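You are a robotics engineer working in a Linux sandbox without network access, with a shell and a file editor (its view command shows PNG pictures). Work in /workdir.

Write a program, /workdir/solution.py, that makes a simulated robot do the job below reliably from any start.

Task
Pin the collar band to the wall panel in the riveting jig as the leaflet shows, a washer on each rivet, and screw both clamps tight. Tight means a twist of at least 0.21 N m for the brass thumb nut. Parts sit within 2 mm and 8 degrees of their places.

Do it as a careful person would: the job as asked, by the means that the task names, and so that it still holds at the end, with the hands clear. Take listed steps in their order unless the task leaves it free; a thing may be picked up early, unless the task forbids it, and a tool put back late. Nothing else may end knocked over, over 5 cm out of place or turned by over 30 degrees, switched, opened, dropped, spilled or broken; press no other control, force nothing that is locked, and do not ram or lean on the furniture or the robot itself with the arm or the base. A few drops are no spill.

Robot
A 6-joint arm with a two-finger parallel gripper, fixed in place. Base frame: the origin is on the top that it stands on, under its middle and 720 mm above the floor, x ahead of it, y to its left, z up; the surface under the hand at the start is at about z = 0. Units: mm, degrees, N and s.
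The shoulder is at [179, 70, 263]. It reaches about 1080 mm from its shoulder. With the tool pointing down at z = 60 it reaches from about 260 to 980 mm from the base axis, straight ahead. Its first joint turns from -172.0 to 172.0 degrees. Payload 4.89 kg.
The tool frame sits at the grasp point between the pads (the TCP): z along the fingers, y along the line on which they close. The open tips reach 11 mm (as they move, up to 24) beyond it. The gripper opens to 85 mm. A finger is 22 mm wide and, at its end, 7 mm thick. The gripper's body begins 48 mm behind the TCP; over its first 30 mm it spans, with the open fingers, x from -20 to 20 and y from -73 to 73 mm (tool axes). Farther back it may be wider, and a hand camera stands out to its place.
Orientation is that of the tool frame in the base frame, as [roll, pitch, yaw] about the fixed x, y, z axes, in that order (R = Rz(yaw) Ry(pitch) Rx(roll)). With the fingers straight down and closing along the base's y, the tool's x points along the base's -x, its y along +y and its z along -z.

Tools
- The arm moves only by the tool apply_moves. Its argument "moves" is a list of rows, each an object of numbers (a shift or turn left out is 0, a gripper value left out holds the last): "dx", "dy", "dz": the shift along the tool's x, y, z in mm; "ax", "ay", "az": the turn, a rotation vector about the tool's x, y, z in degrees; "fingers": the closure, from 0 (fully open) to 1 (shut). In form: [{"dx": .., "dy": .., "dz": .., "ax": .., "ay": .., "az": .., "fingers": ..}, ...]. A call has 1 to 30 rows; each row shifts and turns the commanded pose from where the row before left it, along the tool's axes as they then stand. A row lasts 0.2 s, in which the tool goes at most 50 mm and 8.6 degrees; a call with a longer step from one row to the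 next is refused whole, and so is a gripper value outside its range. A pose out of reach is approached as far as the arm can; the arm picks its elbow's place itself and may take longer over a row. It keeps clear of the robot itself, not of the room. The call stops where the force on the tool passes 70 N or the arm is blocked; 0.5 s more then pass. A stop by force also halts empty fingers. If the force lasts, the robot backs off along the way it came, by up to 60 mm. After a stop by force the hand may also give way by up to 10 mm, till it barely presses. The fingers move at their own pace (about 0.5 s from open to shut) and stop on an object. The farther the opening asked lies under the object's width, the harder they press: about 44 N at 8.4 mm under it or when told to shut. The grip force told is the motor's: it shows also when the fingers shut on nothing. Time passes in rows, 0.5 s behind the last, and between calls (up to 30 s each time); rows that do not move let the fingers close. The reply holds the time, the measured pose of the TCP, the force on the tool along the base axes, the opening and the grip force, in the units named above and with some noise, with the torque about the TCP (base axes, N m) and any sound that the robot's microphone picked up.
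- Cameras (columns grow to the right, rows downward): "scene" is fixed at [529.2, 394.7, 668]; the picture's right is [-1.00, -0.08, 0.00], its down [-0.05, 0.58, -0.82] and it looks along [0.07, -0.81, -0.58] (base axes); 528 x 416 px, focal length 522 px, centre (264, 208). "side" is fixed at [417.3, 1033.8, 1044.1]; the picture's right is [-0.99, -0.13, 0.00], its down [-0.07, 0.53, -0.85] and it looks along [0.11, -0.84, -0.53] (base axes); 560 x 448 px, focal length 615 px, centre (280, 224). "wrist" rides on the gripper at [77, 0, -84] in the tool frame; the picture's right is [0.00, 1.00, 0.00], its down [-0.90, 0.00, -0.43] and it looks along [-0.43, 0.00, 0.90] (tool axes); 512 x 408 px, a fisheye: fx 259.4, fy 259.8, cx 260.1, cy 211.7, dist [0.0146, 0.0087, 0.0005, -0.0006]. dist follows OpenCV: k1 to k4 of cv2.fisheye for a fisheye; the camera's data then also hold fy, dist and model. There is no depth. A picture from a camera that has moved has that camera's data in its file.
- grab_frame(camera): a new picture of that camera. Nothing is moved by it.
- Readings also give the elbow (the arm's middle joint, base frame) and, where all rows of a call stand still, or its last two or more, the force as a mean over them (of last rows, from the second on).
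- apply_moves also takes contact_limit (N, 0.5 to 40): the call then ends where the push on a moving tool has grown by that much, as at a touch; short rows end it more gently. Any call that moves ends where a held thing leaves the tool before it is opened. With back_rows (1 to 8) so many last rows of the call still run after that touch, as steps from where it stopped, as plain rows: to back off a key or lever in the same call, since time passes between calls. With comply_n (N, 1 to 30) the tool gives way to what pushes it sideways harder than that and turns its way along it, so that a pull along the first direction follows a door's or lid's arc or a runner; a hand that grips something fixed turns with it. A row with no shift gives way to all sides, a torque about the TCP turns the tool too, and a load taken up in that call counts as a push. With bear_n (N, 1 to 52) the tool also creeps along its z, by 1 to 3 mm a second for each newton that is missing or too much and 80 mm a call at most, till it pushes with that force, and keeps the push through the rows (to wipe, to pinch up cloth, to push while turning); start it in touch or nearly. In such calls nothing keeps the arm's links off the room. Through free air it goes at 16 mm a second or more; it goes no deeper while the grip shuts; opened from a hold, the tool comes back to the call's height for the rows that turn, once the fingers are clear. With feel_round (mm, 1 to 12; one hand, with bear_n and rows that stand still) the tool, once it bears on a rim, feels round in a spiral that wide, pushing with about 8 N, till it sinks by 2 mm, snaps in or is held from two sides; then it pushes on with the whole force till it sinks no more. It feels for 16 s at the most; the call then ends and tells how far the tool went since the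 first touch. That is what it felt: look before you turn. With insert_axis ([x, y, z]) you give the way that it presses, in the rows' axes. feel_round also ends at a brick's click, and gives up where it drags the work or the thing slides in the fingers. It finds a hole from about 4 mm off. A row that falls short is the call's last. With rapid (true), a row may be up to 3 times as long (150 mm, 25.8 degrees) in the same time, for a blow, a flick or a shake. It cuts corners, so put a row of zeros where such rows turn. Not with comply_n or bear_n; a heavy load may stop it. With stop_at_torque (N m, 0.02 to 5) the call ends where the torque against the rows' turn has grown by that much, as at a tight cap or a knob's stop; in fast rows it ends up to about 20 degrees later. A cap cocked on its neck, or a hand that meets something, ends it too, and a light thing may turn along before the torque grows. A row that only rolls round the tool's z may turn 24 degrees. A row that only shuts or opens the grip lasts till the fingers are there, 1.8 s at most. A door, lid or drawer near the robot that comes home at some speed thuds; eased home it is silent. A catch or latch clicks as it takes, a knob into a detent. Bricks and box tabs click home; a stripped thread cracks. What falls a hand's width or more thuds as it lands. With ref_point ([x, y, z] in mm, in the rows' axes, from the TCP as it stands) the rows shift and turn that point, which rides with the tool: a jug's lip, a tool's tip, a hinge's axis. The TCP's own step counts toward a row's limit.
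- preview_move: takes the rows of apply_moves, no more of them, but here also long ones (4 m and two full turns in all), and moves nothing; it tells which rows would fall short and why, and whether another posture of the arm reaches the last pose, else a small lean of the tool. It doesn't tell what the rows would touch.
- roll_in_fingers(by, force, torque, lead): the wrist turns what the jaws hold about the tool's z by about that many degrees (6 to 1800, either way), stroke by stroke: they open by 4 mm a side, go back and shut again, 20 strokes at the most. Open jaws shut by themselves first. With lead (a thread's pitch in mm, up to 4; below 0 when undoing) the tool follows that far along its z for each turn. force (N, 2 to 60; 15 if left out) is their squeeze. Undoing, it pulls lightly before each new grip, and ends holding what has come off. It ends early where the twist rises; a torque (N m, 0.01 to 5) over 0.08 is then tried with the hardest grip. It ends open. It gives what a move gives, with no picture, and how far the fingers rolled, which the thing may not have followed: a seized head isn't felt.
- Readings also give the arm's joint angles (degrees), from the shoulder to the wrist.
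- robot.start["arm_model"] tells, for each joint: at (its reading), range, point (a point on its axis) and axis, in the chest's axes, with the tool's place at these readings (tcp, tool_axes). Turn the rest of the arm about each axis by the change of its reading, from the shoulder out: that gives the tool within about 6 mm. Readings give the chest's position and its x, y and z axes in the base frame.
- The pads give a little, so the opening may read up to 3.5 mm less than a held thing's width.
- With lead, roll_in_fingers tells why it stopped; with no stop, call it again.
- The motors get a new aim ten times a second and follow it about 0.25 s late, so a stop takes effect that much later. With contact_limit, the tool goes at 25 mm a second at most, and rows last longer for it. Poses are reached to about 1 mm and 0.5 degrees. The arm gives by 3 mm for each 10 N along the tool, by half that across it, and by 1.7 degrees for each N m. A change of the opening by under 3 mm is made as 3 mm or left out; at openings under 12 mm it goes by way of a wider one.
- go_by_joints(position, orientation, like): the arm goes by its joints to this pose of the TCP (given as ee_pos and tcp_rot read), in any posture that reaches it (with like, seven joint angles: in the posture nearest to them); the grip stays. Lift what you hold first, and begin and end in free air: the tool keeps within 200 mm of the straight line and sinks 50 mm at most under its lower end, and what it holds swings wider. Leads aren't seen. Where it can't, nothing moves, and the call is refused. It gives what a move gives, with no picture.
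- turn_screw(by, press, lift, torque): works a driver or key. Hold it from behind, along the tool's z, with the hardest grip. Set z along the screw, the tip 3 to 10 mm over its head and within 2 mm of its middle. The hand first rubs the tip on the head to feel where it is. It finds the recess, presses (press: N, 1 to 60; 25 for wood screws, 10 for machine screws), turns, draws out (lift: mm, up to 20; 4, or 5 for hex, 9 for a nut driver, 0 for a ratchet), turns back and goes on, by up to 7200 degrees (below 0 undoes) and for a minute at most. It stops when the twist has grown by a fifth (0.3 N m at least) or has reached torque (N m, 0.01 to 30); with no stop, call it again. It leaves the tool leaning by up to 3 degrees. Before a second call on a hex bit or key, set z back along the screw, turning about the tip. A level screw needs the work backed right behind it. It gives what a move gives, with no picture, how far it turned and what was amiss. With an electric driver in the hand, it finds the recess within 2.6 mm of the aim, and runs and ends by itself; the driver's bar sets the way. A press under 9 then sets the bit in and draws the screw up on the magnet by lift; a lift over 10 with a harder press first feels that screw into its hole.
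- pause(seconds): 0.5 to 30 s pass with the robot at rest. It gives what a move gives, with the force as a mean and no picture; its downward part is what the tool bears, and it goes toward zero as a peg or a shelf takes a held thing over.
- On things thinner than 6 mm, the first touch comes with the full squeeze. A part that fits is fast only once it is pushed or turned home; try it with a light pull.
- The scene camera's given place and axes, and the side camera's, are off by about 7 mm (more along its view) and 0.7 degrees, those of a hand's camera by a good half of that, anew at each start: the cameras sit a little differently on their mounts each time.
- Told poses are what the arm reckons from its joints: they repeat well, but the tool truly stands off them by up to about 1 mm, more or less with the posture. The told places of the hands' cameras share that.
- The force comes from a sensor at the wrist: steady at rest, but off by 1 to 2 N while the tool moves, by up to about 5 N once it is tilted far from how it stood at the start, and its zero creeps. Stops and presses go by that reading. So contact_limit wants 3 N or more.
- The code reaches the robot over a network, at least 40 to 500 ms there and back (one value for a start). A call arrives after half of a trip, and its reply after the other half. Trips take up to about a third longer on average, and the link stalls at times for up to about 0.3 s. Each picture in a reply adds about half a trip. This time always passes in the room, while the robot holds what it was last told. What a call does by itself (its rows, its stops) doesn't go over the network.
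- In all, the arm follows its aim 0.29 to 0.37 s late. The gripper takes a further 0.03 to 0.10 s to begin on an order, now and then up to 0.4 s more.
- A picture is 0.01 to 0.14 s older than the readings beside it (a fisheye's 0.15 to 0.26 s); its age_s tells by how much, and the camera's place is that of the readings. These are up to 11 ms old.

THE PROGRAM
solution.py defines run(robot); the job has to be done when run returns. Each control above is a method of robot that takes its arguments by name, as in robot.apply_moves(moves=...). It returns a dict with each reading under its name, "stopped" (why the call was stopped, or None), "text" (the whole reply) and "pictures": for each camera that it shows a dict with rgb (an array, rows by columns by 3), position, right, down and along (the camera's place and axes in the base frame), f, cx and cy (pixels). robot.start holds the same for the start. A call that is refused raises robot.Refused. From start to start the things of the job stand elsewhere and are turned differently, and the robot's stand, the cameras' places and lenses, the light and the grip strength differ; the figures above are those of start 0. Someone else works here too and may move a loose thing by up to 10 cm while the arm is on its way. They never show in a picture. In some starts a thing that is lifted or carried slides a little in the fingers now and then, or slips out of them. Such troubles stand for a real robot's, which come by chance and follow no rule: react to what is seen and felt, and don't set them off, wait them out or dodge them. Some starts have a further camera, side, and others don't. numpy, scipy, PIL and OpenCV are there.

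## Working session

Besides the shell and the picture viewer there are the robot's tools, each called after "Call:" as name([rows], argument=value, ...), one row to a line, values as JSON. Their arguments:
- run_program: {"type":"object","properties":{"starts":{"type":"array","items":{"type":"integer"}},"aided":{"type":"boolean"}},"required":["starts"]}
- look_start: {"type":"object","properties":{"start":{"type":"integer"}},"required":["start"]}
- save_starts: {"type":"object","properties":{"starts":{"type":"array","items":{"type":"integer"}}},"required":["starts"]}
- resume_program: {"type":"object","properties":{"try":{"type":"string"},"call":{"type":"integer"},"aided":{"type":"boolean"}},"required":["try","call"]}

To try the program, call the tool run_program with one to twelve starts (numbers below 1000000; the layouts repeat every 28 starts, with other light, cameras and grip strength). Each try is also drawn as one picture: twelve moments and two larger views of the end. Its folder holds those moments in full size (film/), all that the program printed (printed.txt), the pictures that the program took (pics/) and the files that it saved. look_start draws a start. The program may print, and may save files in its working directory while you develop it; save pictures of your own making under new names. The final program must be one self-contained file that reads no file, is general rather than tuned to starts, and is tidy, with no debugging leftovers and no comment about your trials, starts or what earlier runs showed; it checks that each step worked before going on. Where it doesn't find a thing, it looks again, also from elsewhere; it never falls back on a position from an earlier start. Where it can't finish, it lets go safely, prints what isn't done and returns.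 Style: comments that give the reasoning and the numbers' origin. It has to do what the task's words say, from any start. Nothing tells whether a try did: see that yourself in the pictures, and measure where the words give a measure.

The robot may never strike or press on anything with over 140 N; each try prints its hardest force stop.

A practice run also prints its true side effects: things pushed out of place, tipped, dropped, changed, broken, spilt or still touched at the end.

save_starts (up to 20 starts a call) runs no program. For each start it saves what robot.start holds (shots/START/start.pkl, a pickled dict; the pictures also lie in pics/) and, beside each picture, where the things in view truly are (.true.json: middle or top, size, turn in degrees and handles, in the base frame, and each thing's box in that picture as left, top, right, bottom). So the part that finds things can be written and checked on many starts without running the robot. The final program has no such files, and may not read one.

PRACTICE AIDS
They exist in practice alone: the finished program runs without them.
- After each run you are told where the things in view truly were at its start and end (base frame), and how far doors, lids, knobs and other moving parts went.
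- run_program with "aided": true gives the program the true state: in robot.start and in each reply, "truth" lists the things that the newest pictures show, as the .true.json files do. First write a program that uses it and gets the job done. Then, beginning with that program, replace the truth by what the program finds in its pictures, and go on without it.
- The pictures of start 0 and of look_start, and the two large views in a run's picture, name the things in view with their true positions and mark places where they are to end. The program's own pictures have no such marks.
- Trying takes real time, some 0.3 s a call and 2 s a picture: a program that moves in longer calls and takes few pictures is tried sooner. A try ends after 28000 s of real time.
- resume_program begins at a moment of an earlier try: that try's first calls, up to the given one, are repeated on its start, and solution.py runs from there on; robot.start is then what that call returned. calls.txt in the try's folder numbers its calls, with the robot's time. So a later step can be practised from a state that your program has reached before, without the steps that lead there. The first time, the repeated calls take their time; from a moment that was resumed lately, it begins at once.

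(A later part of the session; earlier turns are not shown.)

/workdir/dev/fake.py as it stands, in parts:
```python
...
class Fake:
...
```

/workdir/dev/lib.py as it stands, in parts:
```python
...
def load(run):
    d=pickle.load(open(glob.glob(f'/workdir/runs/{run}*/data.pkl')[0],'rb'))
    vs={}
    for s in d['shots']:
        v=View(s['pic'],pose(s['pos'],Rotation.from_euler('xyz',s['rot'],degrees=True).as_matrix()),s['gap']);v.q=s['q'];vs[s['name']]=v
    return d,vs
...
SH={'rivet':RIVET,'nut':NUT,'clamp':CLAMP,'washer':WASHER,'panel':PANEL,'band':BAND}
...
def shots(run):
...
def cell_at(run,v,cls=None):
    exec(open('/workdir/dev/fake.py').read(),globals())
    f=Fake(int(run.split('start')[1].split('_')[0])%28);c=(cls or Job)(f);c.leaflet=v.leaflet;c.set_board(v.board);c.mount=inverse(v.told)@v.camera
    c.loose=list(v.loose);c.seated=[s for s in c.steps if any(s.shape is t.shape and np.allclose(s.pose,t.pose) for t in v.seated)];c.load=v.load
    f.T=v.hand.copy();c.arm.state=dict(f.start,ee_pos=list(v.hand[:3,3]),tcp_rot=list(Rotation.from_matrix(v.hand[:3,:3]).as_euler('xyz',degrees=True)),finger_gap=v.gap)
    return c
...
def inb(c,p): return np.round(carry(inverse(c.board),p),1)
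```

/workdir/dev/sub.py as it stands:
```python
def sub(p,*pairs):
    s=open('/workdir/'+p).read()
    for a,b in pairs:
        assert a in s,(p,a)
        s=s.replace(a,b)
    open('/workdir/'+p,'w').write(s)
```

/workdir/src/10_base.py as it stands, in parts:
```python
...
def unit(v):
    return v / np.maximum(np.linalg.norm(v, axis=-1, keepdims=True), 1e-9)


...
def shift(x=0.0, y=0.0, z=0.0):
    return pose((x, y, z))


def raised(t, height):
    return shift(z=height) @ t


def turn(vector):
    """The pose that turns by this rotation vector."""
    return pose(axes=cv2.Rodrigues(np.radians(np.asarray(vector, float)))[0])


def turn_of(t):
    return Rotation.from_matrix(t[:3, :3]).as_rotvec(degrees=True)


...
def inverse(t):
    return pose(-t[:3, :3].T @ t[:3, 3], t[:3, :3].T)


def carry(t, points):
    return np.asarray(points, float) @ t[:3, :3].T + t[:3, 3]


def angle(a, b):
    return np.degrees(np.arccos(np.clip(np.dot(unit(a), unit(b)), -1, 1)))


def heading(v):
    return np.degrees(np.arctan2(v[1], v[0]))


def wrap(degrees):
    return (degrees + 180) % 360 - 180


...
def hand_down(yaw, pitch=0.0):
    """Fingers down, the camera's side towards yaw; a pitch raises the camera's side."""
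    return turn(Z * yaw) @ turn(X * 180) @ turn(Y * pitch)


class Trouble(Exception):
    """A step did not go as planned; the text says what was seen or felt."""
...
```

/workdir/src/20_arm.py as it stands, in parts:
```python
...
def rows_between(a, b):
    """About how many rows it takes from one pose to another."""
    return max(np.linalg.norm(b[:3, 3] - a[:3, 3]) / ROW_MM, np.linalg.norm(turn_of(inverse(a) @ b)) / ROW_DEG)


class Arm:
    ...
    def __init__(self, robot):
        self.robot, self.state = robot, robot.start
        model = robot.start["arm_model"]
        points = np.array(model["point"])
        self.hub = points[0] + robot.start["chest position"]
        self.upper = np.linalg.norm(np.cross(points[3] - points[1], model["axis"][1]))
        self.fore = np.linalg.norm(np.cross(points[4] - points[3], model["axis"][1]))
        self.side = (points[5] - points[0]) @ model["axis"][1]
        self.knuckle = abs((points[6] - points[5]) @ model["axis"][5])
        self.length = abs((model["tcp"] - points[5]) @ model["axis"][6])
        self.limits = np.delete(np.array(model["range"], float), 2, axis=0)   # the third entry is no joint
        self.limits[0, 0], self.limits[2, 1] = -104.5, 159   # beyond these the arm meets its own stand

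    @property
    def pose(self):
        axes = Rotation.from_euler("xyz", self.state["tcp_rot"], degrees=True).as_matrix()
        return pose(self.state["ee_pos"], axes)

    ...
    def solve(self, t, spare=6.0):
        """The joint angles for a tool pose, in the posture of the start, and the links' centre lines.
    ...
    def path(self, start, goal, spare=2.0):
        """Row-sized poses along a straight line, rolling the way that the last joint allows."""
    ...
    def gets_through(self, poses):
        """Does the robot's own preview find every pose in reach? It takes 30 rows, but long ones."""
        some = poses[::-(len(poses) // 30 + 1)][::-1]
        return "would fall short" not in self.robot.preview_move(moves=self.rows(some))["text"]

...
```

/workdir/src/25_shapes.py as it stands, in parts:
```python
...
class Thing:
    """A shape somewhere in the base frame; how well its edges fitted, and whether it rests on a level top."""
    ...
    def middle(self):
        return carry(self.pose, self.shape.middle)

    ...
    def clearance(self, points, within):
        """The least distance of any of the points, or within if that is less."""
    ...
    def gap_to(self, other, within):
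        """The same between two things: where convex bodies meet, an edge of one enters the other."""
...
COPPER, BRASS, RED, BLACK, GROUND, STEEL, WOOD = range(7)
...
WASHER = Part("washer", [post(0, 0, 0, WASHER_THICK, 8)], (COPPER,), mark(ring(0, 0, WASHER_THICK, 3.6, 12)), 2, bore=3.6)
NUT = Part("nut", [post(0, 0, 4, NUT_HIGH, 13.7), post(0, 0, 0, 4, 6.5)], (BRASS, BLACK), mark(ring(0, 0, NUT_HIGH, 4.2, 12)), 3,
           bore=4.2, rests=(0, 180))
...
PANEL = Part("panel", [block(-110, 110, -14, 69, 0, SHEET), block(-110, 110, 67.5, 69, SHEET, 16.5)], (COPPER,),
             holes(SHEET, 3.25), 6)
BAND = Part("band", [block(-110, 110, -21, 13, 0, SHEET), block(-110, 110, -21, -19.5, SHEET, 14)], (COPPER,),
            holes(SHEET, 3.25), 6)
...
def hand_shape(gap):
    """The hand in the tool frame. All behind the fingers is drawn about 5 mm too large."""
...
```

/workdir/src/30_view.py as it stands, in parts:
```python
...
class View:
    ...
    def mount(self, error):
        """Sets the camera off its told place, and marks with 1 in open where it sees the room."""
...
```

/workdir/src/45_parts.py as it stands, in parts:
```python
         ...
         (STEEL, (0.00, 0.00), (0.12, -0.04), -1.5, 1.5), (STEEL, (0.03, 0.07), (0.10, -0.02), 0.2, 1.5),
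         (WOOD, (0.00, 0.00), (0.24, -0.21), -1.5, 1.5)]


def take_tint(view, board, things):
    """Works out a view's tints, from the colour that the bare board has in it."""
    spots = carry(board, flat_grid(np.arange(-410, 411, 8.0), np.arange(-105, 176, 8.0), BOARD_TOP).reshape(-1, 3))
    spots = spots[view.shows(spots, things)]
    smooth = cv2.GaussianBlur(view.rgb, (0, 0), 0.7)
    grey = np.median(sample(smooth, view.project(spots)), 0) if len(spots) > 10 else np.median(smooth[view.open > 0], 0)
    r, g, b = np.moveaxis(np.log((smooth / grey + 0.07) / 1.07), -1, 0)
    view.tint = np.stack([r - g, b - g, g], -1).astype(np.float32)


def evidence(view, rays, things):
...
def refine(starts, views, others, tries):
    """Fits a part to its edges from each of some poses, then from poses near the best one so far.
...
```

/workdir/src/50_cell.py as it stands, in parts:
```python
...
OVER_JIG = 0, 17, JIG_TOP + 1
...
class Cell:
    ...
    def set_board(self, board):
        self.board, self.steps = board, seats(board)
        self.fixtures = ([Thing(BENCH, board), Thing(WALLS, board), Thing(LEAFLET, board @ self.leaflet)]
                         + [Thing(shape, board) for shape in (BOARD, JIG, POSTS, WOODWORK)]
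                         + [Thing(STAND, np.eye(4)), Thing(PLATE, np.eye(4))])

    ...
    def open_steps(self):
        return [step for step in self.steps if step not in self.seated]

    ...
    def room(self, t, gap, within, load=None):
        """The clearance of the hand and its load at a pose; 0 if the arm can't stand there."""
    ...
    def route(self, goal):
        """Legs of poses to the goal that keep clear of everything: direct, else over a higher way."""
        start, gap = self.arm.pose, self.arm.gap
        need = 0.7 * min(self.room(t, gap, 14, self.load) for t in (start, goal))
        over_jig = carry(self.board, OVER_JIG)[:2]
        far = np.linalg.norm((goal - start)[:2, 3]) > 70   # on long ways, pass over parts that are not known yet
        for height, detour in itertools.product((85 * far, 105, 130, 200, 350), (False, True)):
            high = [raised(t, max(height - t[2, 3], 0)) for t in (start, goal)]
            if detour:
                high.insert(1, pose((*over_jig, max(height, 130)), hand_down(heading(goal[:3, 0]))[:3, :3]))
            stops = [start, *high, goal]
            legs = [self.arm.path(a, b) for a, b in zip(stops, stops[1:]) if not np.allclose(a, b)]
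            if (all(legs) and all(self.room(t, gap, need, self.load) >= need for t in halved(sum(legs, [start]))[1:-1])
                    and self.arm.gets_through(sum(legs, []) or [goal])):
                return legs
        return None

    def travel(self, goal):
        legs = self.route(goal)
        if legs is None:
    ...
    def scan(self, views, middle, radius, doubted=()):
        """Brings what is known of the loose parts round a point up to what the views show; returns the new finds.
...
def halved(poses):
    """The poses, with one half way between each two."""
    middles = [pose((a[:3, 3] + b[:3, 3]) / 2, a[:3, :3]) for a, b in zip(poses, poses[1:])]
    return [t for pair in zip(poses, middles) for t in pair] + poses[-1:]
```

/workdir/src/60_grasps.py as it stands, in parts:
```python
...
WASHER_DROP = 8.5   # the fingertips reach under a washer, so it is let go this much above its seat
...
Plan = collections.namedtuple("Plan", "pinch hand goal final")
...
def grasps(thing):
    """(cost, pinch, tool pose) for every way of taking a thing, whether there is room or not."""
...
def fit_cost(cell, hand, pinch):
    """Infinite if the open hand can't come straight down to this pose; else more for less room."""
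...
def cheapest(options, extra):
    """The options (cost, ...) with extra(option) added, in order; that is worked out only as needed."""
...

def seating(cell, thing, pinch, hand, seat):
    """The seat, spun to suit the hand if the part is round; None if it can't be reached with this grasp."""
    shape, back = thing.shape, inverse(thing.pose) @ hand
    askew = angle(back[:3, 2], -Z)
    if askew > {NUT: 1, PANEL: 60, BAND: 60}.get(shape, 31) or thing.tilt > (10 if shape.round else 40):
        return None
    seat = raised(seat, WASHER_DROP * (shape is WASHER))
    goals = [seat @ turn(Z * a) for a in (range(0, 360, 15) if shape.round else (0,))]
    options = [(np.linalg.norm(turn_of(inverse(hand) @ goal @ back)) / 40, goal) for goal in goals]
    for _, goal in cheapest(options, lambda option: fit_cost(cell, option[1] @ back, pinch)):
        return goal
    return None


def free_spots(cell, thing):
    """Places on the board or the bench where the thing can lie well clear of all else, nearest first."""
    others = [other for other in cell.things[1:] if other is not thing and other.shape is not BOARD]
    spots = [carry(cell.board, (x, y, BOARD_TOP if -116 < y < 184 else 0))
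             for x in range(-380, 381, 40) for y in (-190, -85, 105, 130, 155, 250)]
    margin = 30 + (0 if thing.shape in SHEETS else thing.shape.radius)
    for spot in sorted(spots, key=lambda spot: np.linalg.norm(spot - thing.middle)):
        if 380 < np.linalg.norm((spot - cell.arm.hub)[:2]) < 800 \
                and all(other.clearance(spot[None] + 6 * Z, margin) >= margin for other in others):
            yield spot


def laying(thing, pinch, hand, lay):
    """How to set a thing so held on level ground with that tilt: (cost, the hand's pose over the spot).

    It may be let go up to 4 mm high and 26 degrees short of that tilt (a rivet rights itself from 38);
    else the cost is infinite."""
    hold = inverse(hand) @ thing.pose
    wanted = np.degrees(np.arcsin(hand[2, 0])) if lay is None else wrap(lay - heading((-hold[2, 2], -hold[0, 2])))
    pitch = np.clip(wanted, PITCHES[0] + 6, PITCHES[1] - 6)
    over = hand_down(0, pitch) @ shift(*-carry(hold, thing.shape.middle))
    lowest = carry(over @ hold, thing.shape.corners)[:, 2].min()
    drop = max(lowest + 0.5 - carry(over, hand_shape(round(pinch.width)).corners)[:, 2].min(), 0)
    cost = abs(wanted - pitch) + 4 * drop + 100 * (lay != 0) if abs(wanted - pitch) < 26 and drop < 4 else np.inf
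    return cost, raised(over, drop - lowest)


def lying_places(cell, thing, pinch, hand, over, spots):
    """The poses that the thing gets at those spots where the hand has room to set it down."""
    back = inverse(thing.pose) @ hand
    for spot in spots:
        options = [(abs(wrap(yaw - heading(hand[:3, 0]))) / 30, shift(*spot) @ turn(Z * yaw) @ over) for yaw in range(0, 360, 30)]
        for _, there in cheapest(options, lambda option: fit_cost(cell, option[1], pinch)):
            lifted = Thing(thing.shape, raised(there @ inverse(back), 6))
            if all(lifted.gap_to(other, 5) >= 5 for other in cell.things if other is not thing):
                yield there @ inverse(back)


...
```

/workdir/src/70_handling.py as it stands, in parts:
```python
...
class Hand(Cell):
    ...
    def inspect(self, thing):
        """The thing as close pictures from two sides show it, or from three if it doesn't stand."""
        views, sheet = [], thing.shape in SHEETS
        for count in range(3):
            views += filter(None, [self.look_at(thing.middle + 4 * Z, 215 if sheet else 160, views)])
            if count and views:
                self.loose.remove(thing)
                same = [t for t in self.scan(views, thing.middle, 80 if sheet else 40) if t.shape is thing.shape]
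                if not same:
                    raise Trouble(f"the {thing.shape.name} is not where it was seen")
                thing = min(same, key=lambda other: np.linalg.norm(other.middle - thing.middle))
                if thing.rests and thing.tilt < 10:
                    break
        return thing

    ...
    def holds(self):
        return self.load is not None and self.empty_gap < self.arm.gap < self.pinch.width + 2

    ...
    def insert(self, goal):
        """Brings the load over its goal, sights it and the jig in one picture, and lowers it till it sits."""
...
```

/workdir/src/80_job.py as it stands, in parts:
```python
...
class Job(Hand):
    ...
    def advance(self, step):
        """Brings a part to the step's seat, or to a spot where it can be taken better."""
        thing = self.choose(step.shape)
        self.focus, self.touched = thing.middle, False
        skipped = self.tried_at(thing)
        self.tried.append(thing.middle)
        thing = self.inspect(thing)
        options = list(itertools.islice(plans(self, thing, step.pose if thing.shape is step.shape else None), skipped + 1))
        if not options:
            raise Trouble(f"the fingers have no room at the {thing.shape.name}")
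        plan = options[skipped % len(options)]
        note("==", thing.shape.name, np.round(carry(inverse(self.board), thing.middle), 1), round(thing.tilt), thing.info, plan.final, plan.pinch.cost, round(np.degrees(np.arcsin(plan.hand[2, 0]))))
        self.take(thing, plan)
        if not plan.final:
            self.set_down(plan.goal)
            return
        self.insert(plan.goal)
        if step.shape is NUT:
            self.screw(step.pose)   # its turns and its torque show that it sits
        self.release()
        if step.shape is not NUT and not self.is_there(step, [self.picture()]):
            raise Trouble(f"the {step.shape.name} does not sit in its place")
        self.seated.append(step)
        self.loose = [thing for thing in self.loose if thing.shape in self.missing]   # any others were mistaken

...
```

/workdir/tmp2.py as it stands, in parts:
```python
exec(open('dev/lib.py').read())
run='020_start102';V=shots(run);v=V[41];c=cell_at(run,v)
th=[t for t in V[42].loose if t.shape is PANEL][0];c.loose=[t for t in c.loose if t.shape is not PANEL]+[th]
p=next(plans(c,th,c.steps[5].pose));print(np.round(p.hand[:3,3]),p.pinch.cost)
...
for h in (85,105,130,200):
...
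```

```bash
cd /workdir && cat > tmp.py <<'E'
exec(open('dev/sub.py').read())
s=open('src/60_grasps.py').read()
a=s.index('def seating(');b=s.index('def free_spots(')
s=s[:a]+'''def seatable(thing, hand):
    """Can the thing go to its seat in this grasp? A nut is then rolled about the tool's axis, so both have to agree."""
    askew = angle(thing.pose[:3, 2], -hand[:3, 2])
    return askew < {NUT: 1, PANEL: 60, BAND: 60}.get(thing.shape, 31) and thing.tilt < (10 if thing.shape.round else 40)


def seating(cell, thing, pinch, hand, seat):
    """The seat, spun to suit the hand if the part is round; None if the hand has no room there."""
    back, seat = inverse(thing.pose) @ hand, raised(seat, WASHER_DROP * (thing.shape is WASHER))
    goals = [seat @ turn(Z * a) for a in (range(0, 360, 15) if thing.shape.round else (0,))]
    options = [(np.linalg.norm(turn_of(inverse(hand) @ goal @ back)) / 40, goal) for goal in goals]
    return next((goal for _, goal in cheapest(options, lambda option: fit_cost(cell, option[1] @ back, pinch))), None)


'''+s[b:]
a=s.index('def lying_places(')
s=s[:a]+'''def lying_places(cell, thing, pinch, hand, over, spot):
    """The poses that the thing can get at that spot, with room for the hand to set it down."""
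    hold = inverse(hand) @ thing.pose
    options = [(abs(wrap(yaw - heading(hand[:3, 0]))) / 30, shift(*spot) @ turn(Z * yaw) @ over) for yaw in range(0, 360, 30)]
    for _, there in cheapest(options, lambda option: fit_cost(cell, option[1], pinch)):
        lifted = Thing(thing.shape, raised(there @ hold, 6))
        if all(lifted.gap_to(other, 5) >= 5 for other in cell.things if other is not thing):
            yield there @ hold


def usable_grasps(cell, thing, suits):
    """(cost, pinch, tool pose) for the grasps that suit and have room, best first.

    Grasps that differ only in a round part's spin lead to the same places; one of each kind will do."""
    kinds = set()

    def kind(hand):
        return tuple(np.round((inverse(hand) @ thing.pose)[:3, 2 * thing.shape.round:] * 5).astype(int).flat)

    def extra(option):
        _, pinch, hand = option
        shut = Thing(hand_shape(round(pinch.width + 1.6)), hand)   # the pads must meet the part at the pinch alone
        if kind(hand) in kinds or shut.clearance(carry(thing.pose, thing.shape.edge), 1) == 0:
            return np.inf
        return fit_cost(cell, hand, pinch)

    options = [(cost + rows_between(cell.arm.pose, hand) / 6, pinch, hand) for cost, pinch, hand in grasps(thing) if suits(pinch, hand)]
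    for cost, pinch, hand in cheapest(options, extra):
        if kind(hand) not in kinds:
            kinds.add(kind(hand))
            yield cost, pinch, hand


def direct_plans(cell, thing, seat):
    for _, pinch, hand in usable_grasps(cell, thing, lambda _, hand: seatable(thing, hand)):
        goal = seating(cell, thing, pinch, hand, seat)
        if goal is not None:
            yield Plan(pinch, hand, goal, True)


def moving_plans(cell, thing, upright, leads_on):
    """Ways to set the thing down at a free spot, upright or else not, in a pose for which leads_on() holds."""
    def lays(pinch, hand):
        for lay in pinch.lays:
            if (lay == 0) == upright:
                cost, over = laying(thing, pinch, hand, lay)
                if np.isfinite(cost):
                    yield cost, over

    ways = [(cost + more, pinch, hand, over) for cost, pinch, hand in usable_grasps(cell, thing, lambda *grasp: any(lays(*grasp)))
            for more, over in lays(pinch, hand)]
    spots = list(itertools.islice(free_spots(cell, thing), 16))
    for _, pinch, hand, over in sorted(ways, key=lambda way: way[0])[:10]:
        places = ((spot, goal) for spot in spots
                  for goal in itertools.islice(lying_places(cell, thing, pinch, hand, over, spot), 1 if upright else 6))
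        for spot, goal in itertools.islice(places, 16):
            stood = shift(*spot) @ turn(Z * heading(goal[:3, 0])) @ shift(*-thing.shape.middle[:2])
            if leads_on(Thing(thing.shape, stood if upright else goal)):
                yield Plan(pinch, hand, goal, False)
                break


def plans(cell, thing, seat):
    """Ways to bring a thing on, best first: straight to its seat, if it is given one; else upright to a
    spot from where it can go there; else on its side to a spot from where it can be stood up."""
    if seat is not None:
        yield from direct_plans(cell, thing, seat)
    yield from moving_plans(cell, thing, True, lambda stood: seat is None or any(direct_plans(cell, stood, seat)))
    yield from moving_plans(cell, thing, False, lambda laid: any(moving_plans(cell, laid, True, lambda stood: True)))
'''
s=s.replace('''    cost = abs(wanted - pitch) + 4 * drop + 100 * (lay != 0) if''','''    cost = abs(wanted - pitch) + 4 * drop if''')
open('src/60_grasps.py','w').write(s)
sub('src/20_arm.py',
("""        self.limits[0, 0], self.limits[2, 1] = -104.5, 159   # beyond these the arm meets its own stand
""",""),
("""            return None
        # The upper arm runs""","""            return None
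        if q[0] < -103.5 + spare / 8 or q[2] > 158 - spare / 8:   # the arm would meet its mast, or its own shoulder
            return None
        # The upper arm runs"""),
("np.array(model[\"range\"], float)","np.array(model[\"range\"])"))
sub('src/50_cell.py',
("""        \"\"\"Legs of poses to the goal that keep clear of everything: direct, else over a higher way.\"\"\"""",
"""        \"\"\"Legs of poses to the goal that keep clear of everything: direct, else higher or with a detour.

        A turn of the hand may need more reach than either end does, so one detour draws the arm in for it.\"\"\""""),
("""        over_jig = carry(self.board, OVER_JIG)[:2]
""","""        inward = shift(*100 * unit((self.arm.hub - goal[:3, 3]) * (1, 1, 0)))
"""),
("""        for height, detour in itertools.product((85 * far, 105, 130, 200, 350), (False, True)):
            high = [raised(t, max(height - t[2, 3], 0)) for t in (start, goal)]
            if detour:
                high.insert(1, pose((*over_jig, max(height, 130)), hand_down(heading(goal[:3, 0]))[:3, :3]))
            stops = [start, *high, goal]
            legs = [self.arm.path(a, b) for a, b in zip(stops, stops[1:]) if not np.allclose(a, b)]
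            if (all(legs) and all(self.room(t, gap, need, self.load) >= need for t in halved(sum(legs, [start]))[1:-1])
                    and self.arm.gets_through(sum(legs, []) or [goal])):
                return legs
""","""        for height in (85 * far, 105, 130, 200, 350):
            first, last = (raised(t, max(height - t[2, 3], 0)) for t in (start, goal))
            over_jig = shift(*carry(self.board, OVER_JIG)[:2], max(height, 130)) @ hand_down(heading(goal[:3, 0]))
            for detour in ([], [over_jig]) + ([inward @ first, inward @ last],) * (height > 80):
                stops = [start, first, *detour, last, goal]
                legs = [self.arm.path(a, b) for a, b in zip(stops, stops[1:]) if not np.allclose(a, b)]
                if (all(legs) and all(self.room(t, gap, need, self.load) >= need for t in halved(sum(legs, [start]))[1:-1])
                        and self.arm.gets_through(sum(legs, []) or [goal])):
                    return legs
"""))
sub('src/45_parts.py',
("""    view.tint = np.stack([r - g, b - g, g], -1).astype(np.float32)
""","""    view.tint = np.stack([r - g, b - g, g], -1).astype(np.float32)
    view.tint[np.all(smooth[..., :2] > (243, 215), -1) & (g > 0.2)] = GLARE
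"""),
("""         (WOOD, (0.00, 0.00), (0.24, -0.21), -1.5, 1.5)]
""","""         (WOOD, (0.00, 0.00), (0.24, -0.21), -1.5, 1.5)]
GLARE = 0.08, 0.02, 1.0   # where the picture is clipped it tells no tint; this one suits all three metals
"""))
sub('src/70_handling.py',
("""                if not same:
                    raise Trouble(f"the {thing.shape.name} is not where it was seen")
""","""                if not same:   # its colour may be lost in glare or shade while its edges are plain to see
                    same = [t for t in [refine([thing], views, self.things, 0)] if t and t.rests and t.fit > 0.7]
                    self.loose += same
                if not same:
                    raise Trouble(f"the {thing.shape.name} is not where it was seen")
"""))
sub('src/80_job.py',("thing.info, plan.final","getattr(thing,'info','edges'), plan.final"))
E
python3 tmp.py; python3 tmp2.py | head -2; cat > tmp.py <<'E'
exec(open('dev/lib.py').read());exec(open('dev/fake.py').read())
R=[]
for n in (32,4,60):
    R+=[(n,)+r for r in pickle.load(open(f'runs/017_start{n}/prev.pkl','rb'))]
c=Cell(Fake(4));c.set_board(shift(3000,0));c.fixtures[1]=c.fixtures[2]
print(collections.Counter(('would fall short' in g,c.room(t,85,1)==0) for n,t,poses,g in R))
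import time
for run,i in (('020_start108',99),('020_start108',106),('020_start111',97),('020_start111',100)):
    V=shots(run);v=V[i+1];c=cell_at(run,v);th=min(c.loose,key=lambda t:np.linalg.norm(t.middle-v.thing.middle));t=time.time()
    p=next(plans(c,th,c.open_steps[0].pose));print(inb(c,th.middle),p.final,p.pinch.cost,round(np.degrees(np.arcsin(p.hand[2,0]))),inb(c,p.goal[:3,3]),round(time.time()-t,1))
E
python3 tmp.py
```

```text
[ 705. -750.   49.] 10.0
Counter({(False, False): 1085, (True, True): 60, (False, True): 55})
[-187.6  -90.    19.5] False 0 15 [-180.  130.   12.] 1.9
[ -60.4 -190.5    7.5] False 0 15 [  60. -190.    0.] 1.4
[-39.8 196.   10.6] False 5 15 [100. 155.  12.] 2.1
[-19.9 250.3   7.5] False 0 35 [100. 155.  12.] 1.8Traceback (most recent call last):
  File "/workdir/tmp2.py", line 6, in <module>
    print(c.route(g) is not None,c.room(g,11,14),c.room(c.arm.pose,11,14),np.round(c.arm.pose[:3,3]),np.round(c.arm.solve(c.arm.pose)[0]),np.round(c.arm.solve(g)[0]))
          ~~~~~~~^^^
  File "/workdir/src/50_cell.py", line 82, in route
    for detour in ([], [over_jig]) + ([inward @ first, inward @ last],) * (height > 80):
                                     ~~~~~~~~~~~~~~~~~~~~~~~~~~~~~~~~~~~^~~~~~~~~~~~~~~
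TypeError: can't multiply sequence by non-int of type 'numpy.bool'
```

```bash
cd /workdir && cat > tmp.py <<'E'
exec(open('dev/sub.py').read())
sub('src/50_cell.py',("""            for detour in ([], [over_jig]) + ([inward @ first, inward @ last],) * (height > 80):
""","""            drawn_in = [raised(inward @ t, max(105 - t[2, 3], 0)) for t in (first, last)]
            for detour in ([], drawn_in, [over_jig]):
"""))
exec(open('dev/lib.py').read())
V=shots('020_start108');v=V[100];c=cell_at('020_start108',v);th=min(c.loose,key=lambda t:np.linalg.norm(t.middle-v.thing.middle))
for yaw in range(0,360,45):
    t=shift(*th.middle[:2],41)@hand_down(yaw);s=c.arm.solve(t,0)
    print(yaw,s and np.round(s[0]),s and round(c.fixtures[-1].clearance(np.linspace(s[1][:,0],s[1][:,1],6).reshape(-1,3),200)),round(Thing(hand_shape(36),t).gap_to(c.fixtures[-1],50)),c.room(t,36,4))
E
python3 tmp.py; python3 tmp2.py | head -2
```

```text
0 None None 12 0.0
45 None None 0 0.0
90 None None 12 0.0
135 None None 12 0.0
180 None None 12 0.0
225 None None 0 0.0
270 None None 12 0.0
315 None None 8 0.0
[ 705. -750.   49.] 10.0
True 14 14 [ 712. -730.  142.] [-60.  77.  16. 107.  76. 137.] [-59.  72.  49. 162.  80. 169.]
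```

```bash
cd /workdir && (time python3 dev/randplan.py rivet 100 40) 2>&1 | cut -c1-150 | grep -v "^$" | head -12; python3 dev/randplan.py nut 0 42 | cut -c1-150 | head -6;  python3 dev/randplan.py nut 180 14 | cut -c1-150 | head -6; python3 dev/randplan.py clamp 3.5 28 | cut -c1-150 | head -6
```

```text
42 of 43
39 st(1058, -143, 180) (171,57,49) NONE 3s
..
37 st(1058, -293, 180) (280,102,25) [c3 p55>-34 1s] [c0 p0>0 0s]
38 st(1058, -193, 180) (162,-49,259) [c12 p0>0 4s] [c3 p55>-34 1s] [c0 p0>0 0s]
39 st(1058, -143, 180) (171,57,49) NONE 3s
0 st(1058, -293, 180) (-54,209,89) [c40 p42>42 5s] [c12 p-36>50 1s] [c0 p0>0 0s]
0 st(754, -743, 135) (19,212,87) [c3 p15>15 5s] [c6 p42>-34 1s] [c0 p0>0 0s]
0 st(393, -142, -90) (287,203,30) [c16 p0>0 3s] [c3 p48>-34 1s] [c0 p0>0 0s]
real	1m2.902s
user	1m59.630s
sys	0m0.186s
42 of 42
..
36 st(683, -813, 135) (118,109,184) [c0 p0>0 0s]
37 st(1058, -293, 180) (280,102,25) [c0 p0>0 0s]
38 st(1058, -193, 180) (243,200,14) [c0 p0>0 0s]
39 st(1058, -143, 180) (171,57,49) [c0 p0>0 0s]
14 of 14
..
8 st(683, -813, 135) (77,220,115) [c0 p48>-34 1s] [c12 p-31>50 1s] [c0 p0>0 0s]
9 st(1058, -293, 180) (370,-35,217) [c5 p55>-34 2s] [c4 p55>-34 0s] [c0 p0>0 0s]
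10 st(1058, -193, 180) (272,167,153) [c5 p55>-34 2s] [c4 p42>-34 0s] [c0 p0>0 0s]
11 st(1058, -143, 180) (-85,-86,334) [c5 p55>-34 2s] [c12 p46>-34 0s] [c0 p0>0 0s]
27 of 28
20 st(393, -142, -90) (-47,220,250) NONE 1s
..
22 st(683, -813, 135) (98,-67,32) [c9 p15>11 0s]
23 st(1058, -293, 180) (275,94,46) [c0 p4>0 0s]
24 st(1058, -193, 180) (372,-108,267) [c0 p4>0 0s]
```

```bash
cd /workdir && cat > dev/survtest.py <<'E'
"""Finder on the survey pictures of past runs, against the truth."""
exec(open('dev/lib.py').read())
from multiprocessing import Pool
def one(run):
    V=shots(run);c=cell_at(run,V[13]);vs=V[2:13];c.loose=[]
    for v in vs: v.mount(c.mount)
    c.scan(vs,c.board[:3,3],900)
    truth={}
    for v in vs:
        for t in v.truth or []: truth[t['name'],tuple(np.round(np.array(t['centre'])/8))]=t
    left=list(c.loose);out=[];seen=[]
    for t in truth.values():
        k=t['name'].split()[-1]
        if k not in SH or any(np.linalg.norm(np.array(t['centre'])-s)<4 for s in seen): continue
        seen.append(np.array(t['centre']))
        m=[f for f in left if f.shape.name==k and np.linalg.norm(f.middle-t['centre'])<12]
        if m: left.remove(m[0])
        else: out.append(f"MISS {k} {inb(c,t['centre']).round()} t{t['tilt']}")
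    return run[4:]+' '+'; '.join(out+[f"EXTRA {f.shape.name} {inb(c,f.middle).round()}" for f in left])
runs=[r[5:] for p in sys.argv[1:] for r in sorted(glob.glob(f'runs/{p}*'))]
with Pool(2) as p: print('\n'.join(r for r in p.map(one,runs,1) if 'MISS' in r or 'EXTRA' in r),'\n',len(runs))
E
time python3 dev/survtest.py 020 016
```

```text
start107 EXTRA washer [299.  62.  19.]; EXTRA washer [340.  59.  21.]
start108 MISS panel [-299.  108.   28.] t0; EXTRA band [-298.   84.   27.]; EXTRA band [-302.  131.   19.]
start109 MISS washer [343.   4.  25.] t0
start88 EXTRA washer [235. 129.  21.]
start98 EXTRA washer [235. 131.  19.]
start61 MISS washer [251.   5.  25.] t0
start70 MISS rivet [385. 195.  11.] t0; EXTRA washer [384. 191.   1.]
start76 EXTRA washer [294.  61.  21.] 
 24
real	6m59.171s
user	13m33.119s
sys	0m6.636s
```

```bash
cd /workdir && ls && wc -l src/*.py dev/*.py
```

```text
build.sh
dev
pics
runs
shots
solution.py
src
start0
tmp.py
tmp2.py
v
    88 src/10_base.py
   174 src/20_arm.py
   238 src/25_shapes.py
    73 src/30_view.py
    72 src/35_fit.py
    56 src/40_board.py
   249 src/45_parts.py
   203 src/50_cell.py
   195 src/60_grasps.py
   228 src/70_handling.py
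   132 src/80_job.py
    46 dev/collect.py
    35 dev/collect2.py
    68 dev/exp1.py
    66 dev/exp2.py
    25 dev/fake.py
    75 dev/lib.py
    55 dev/meas.py
    51 dev/nuts.py
    26 dev/plantest.py
    25 dev/preview.py
    37 dev/randplan.py
     5 dev/seats.py
    23 dev/smoke.py
     6 dev/sub.py
    21 dev/survtest.py
    35 dev/touch.py
    38 dev/trace.py
    32 dev/washer.py
  2377 total
```

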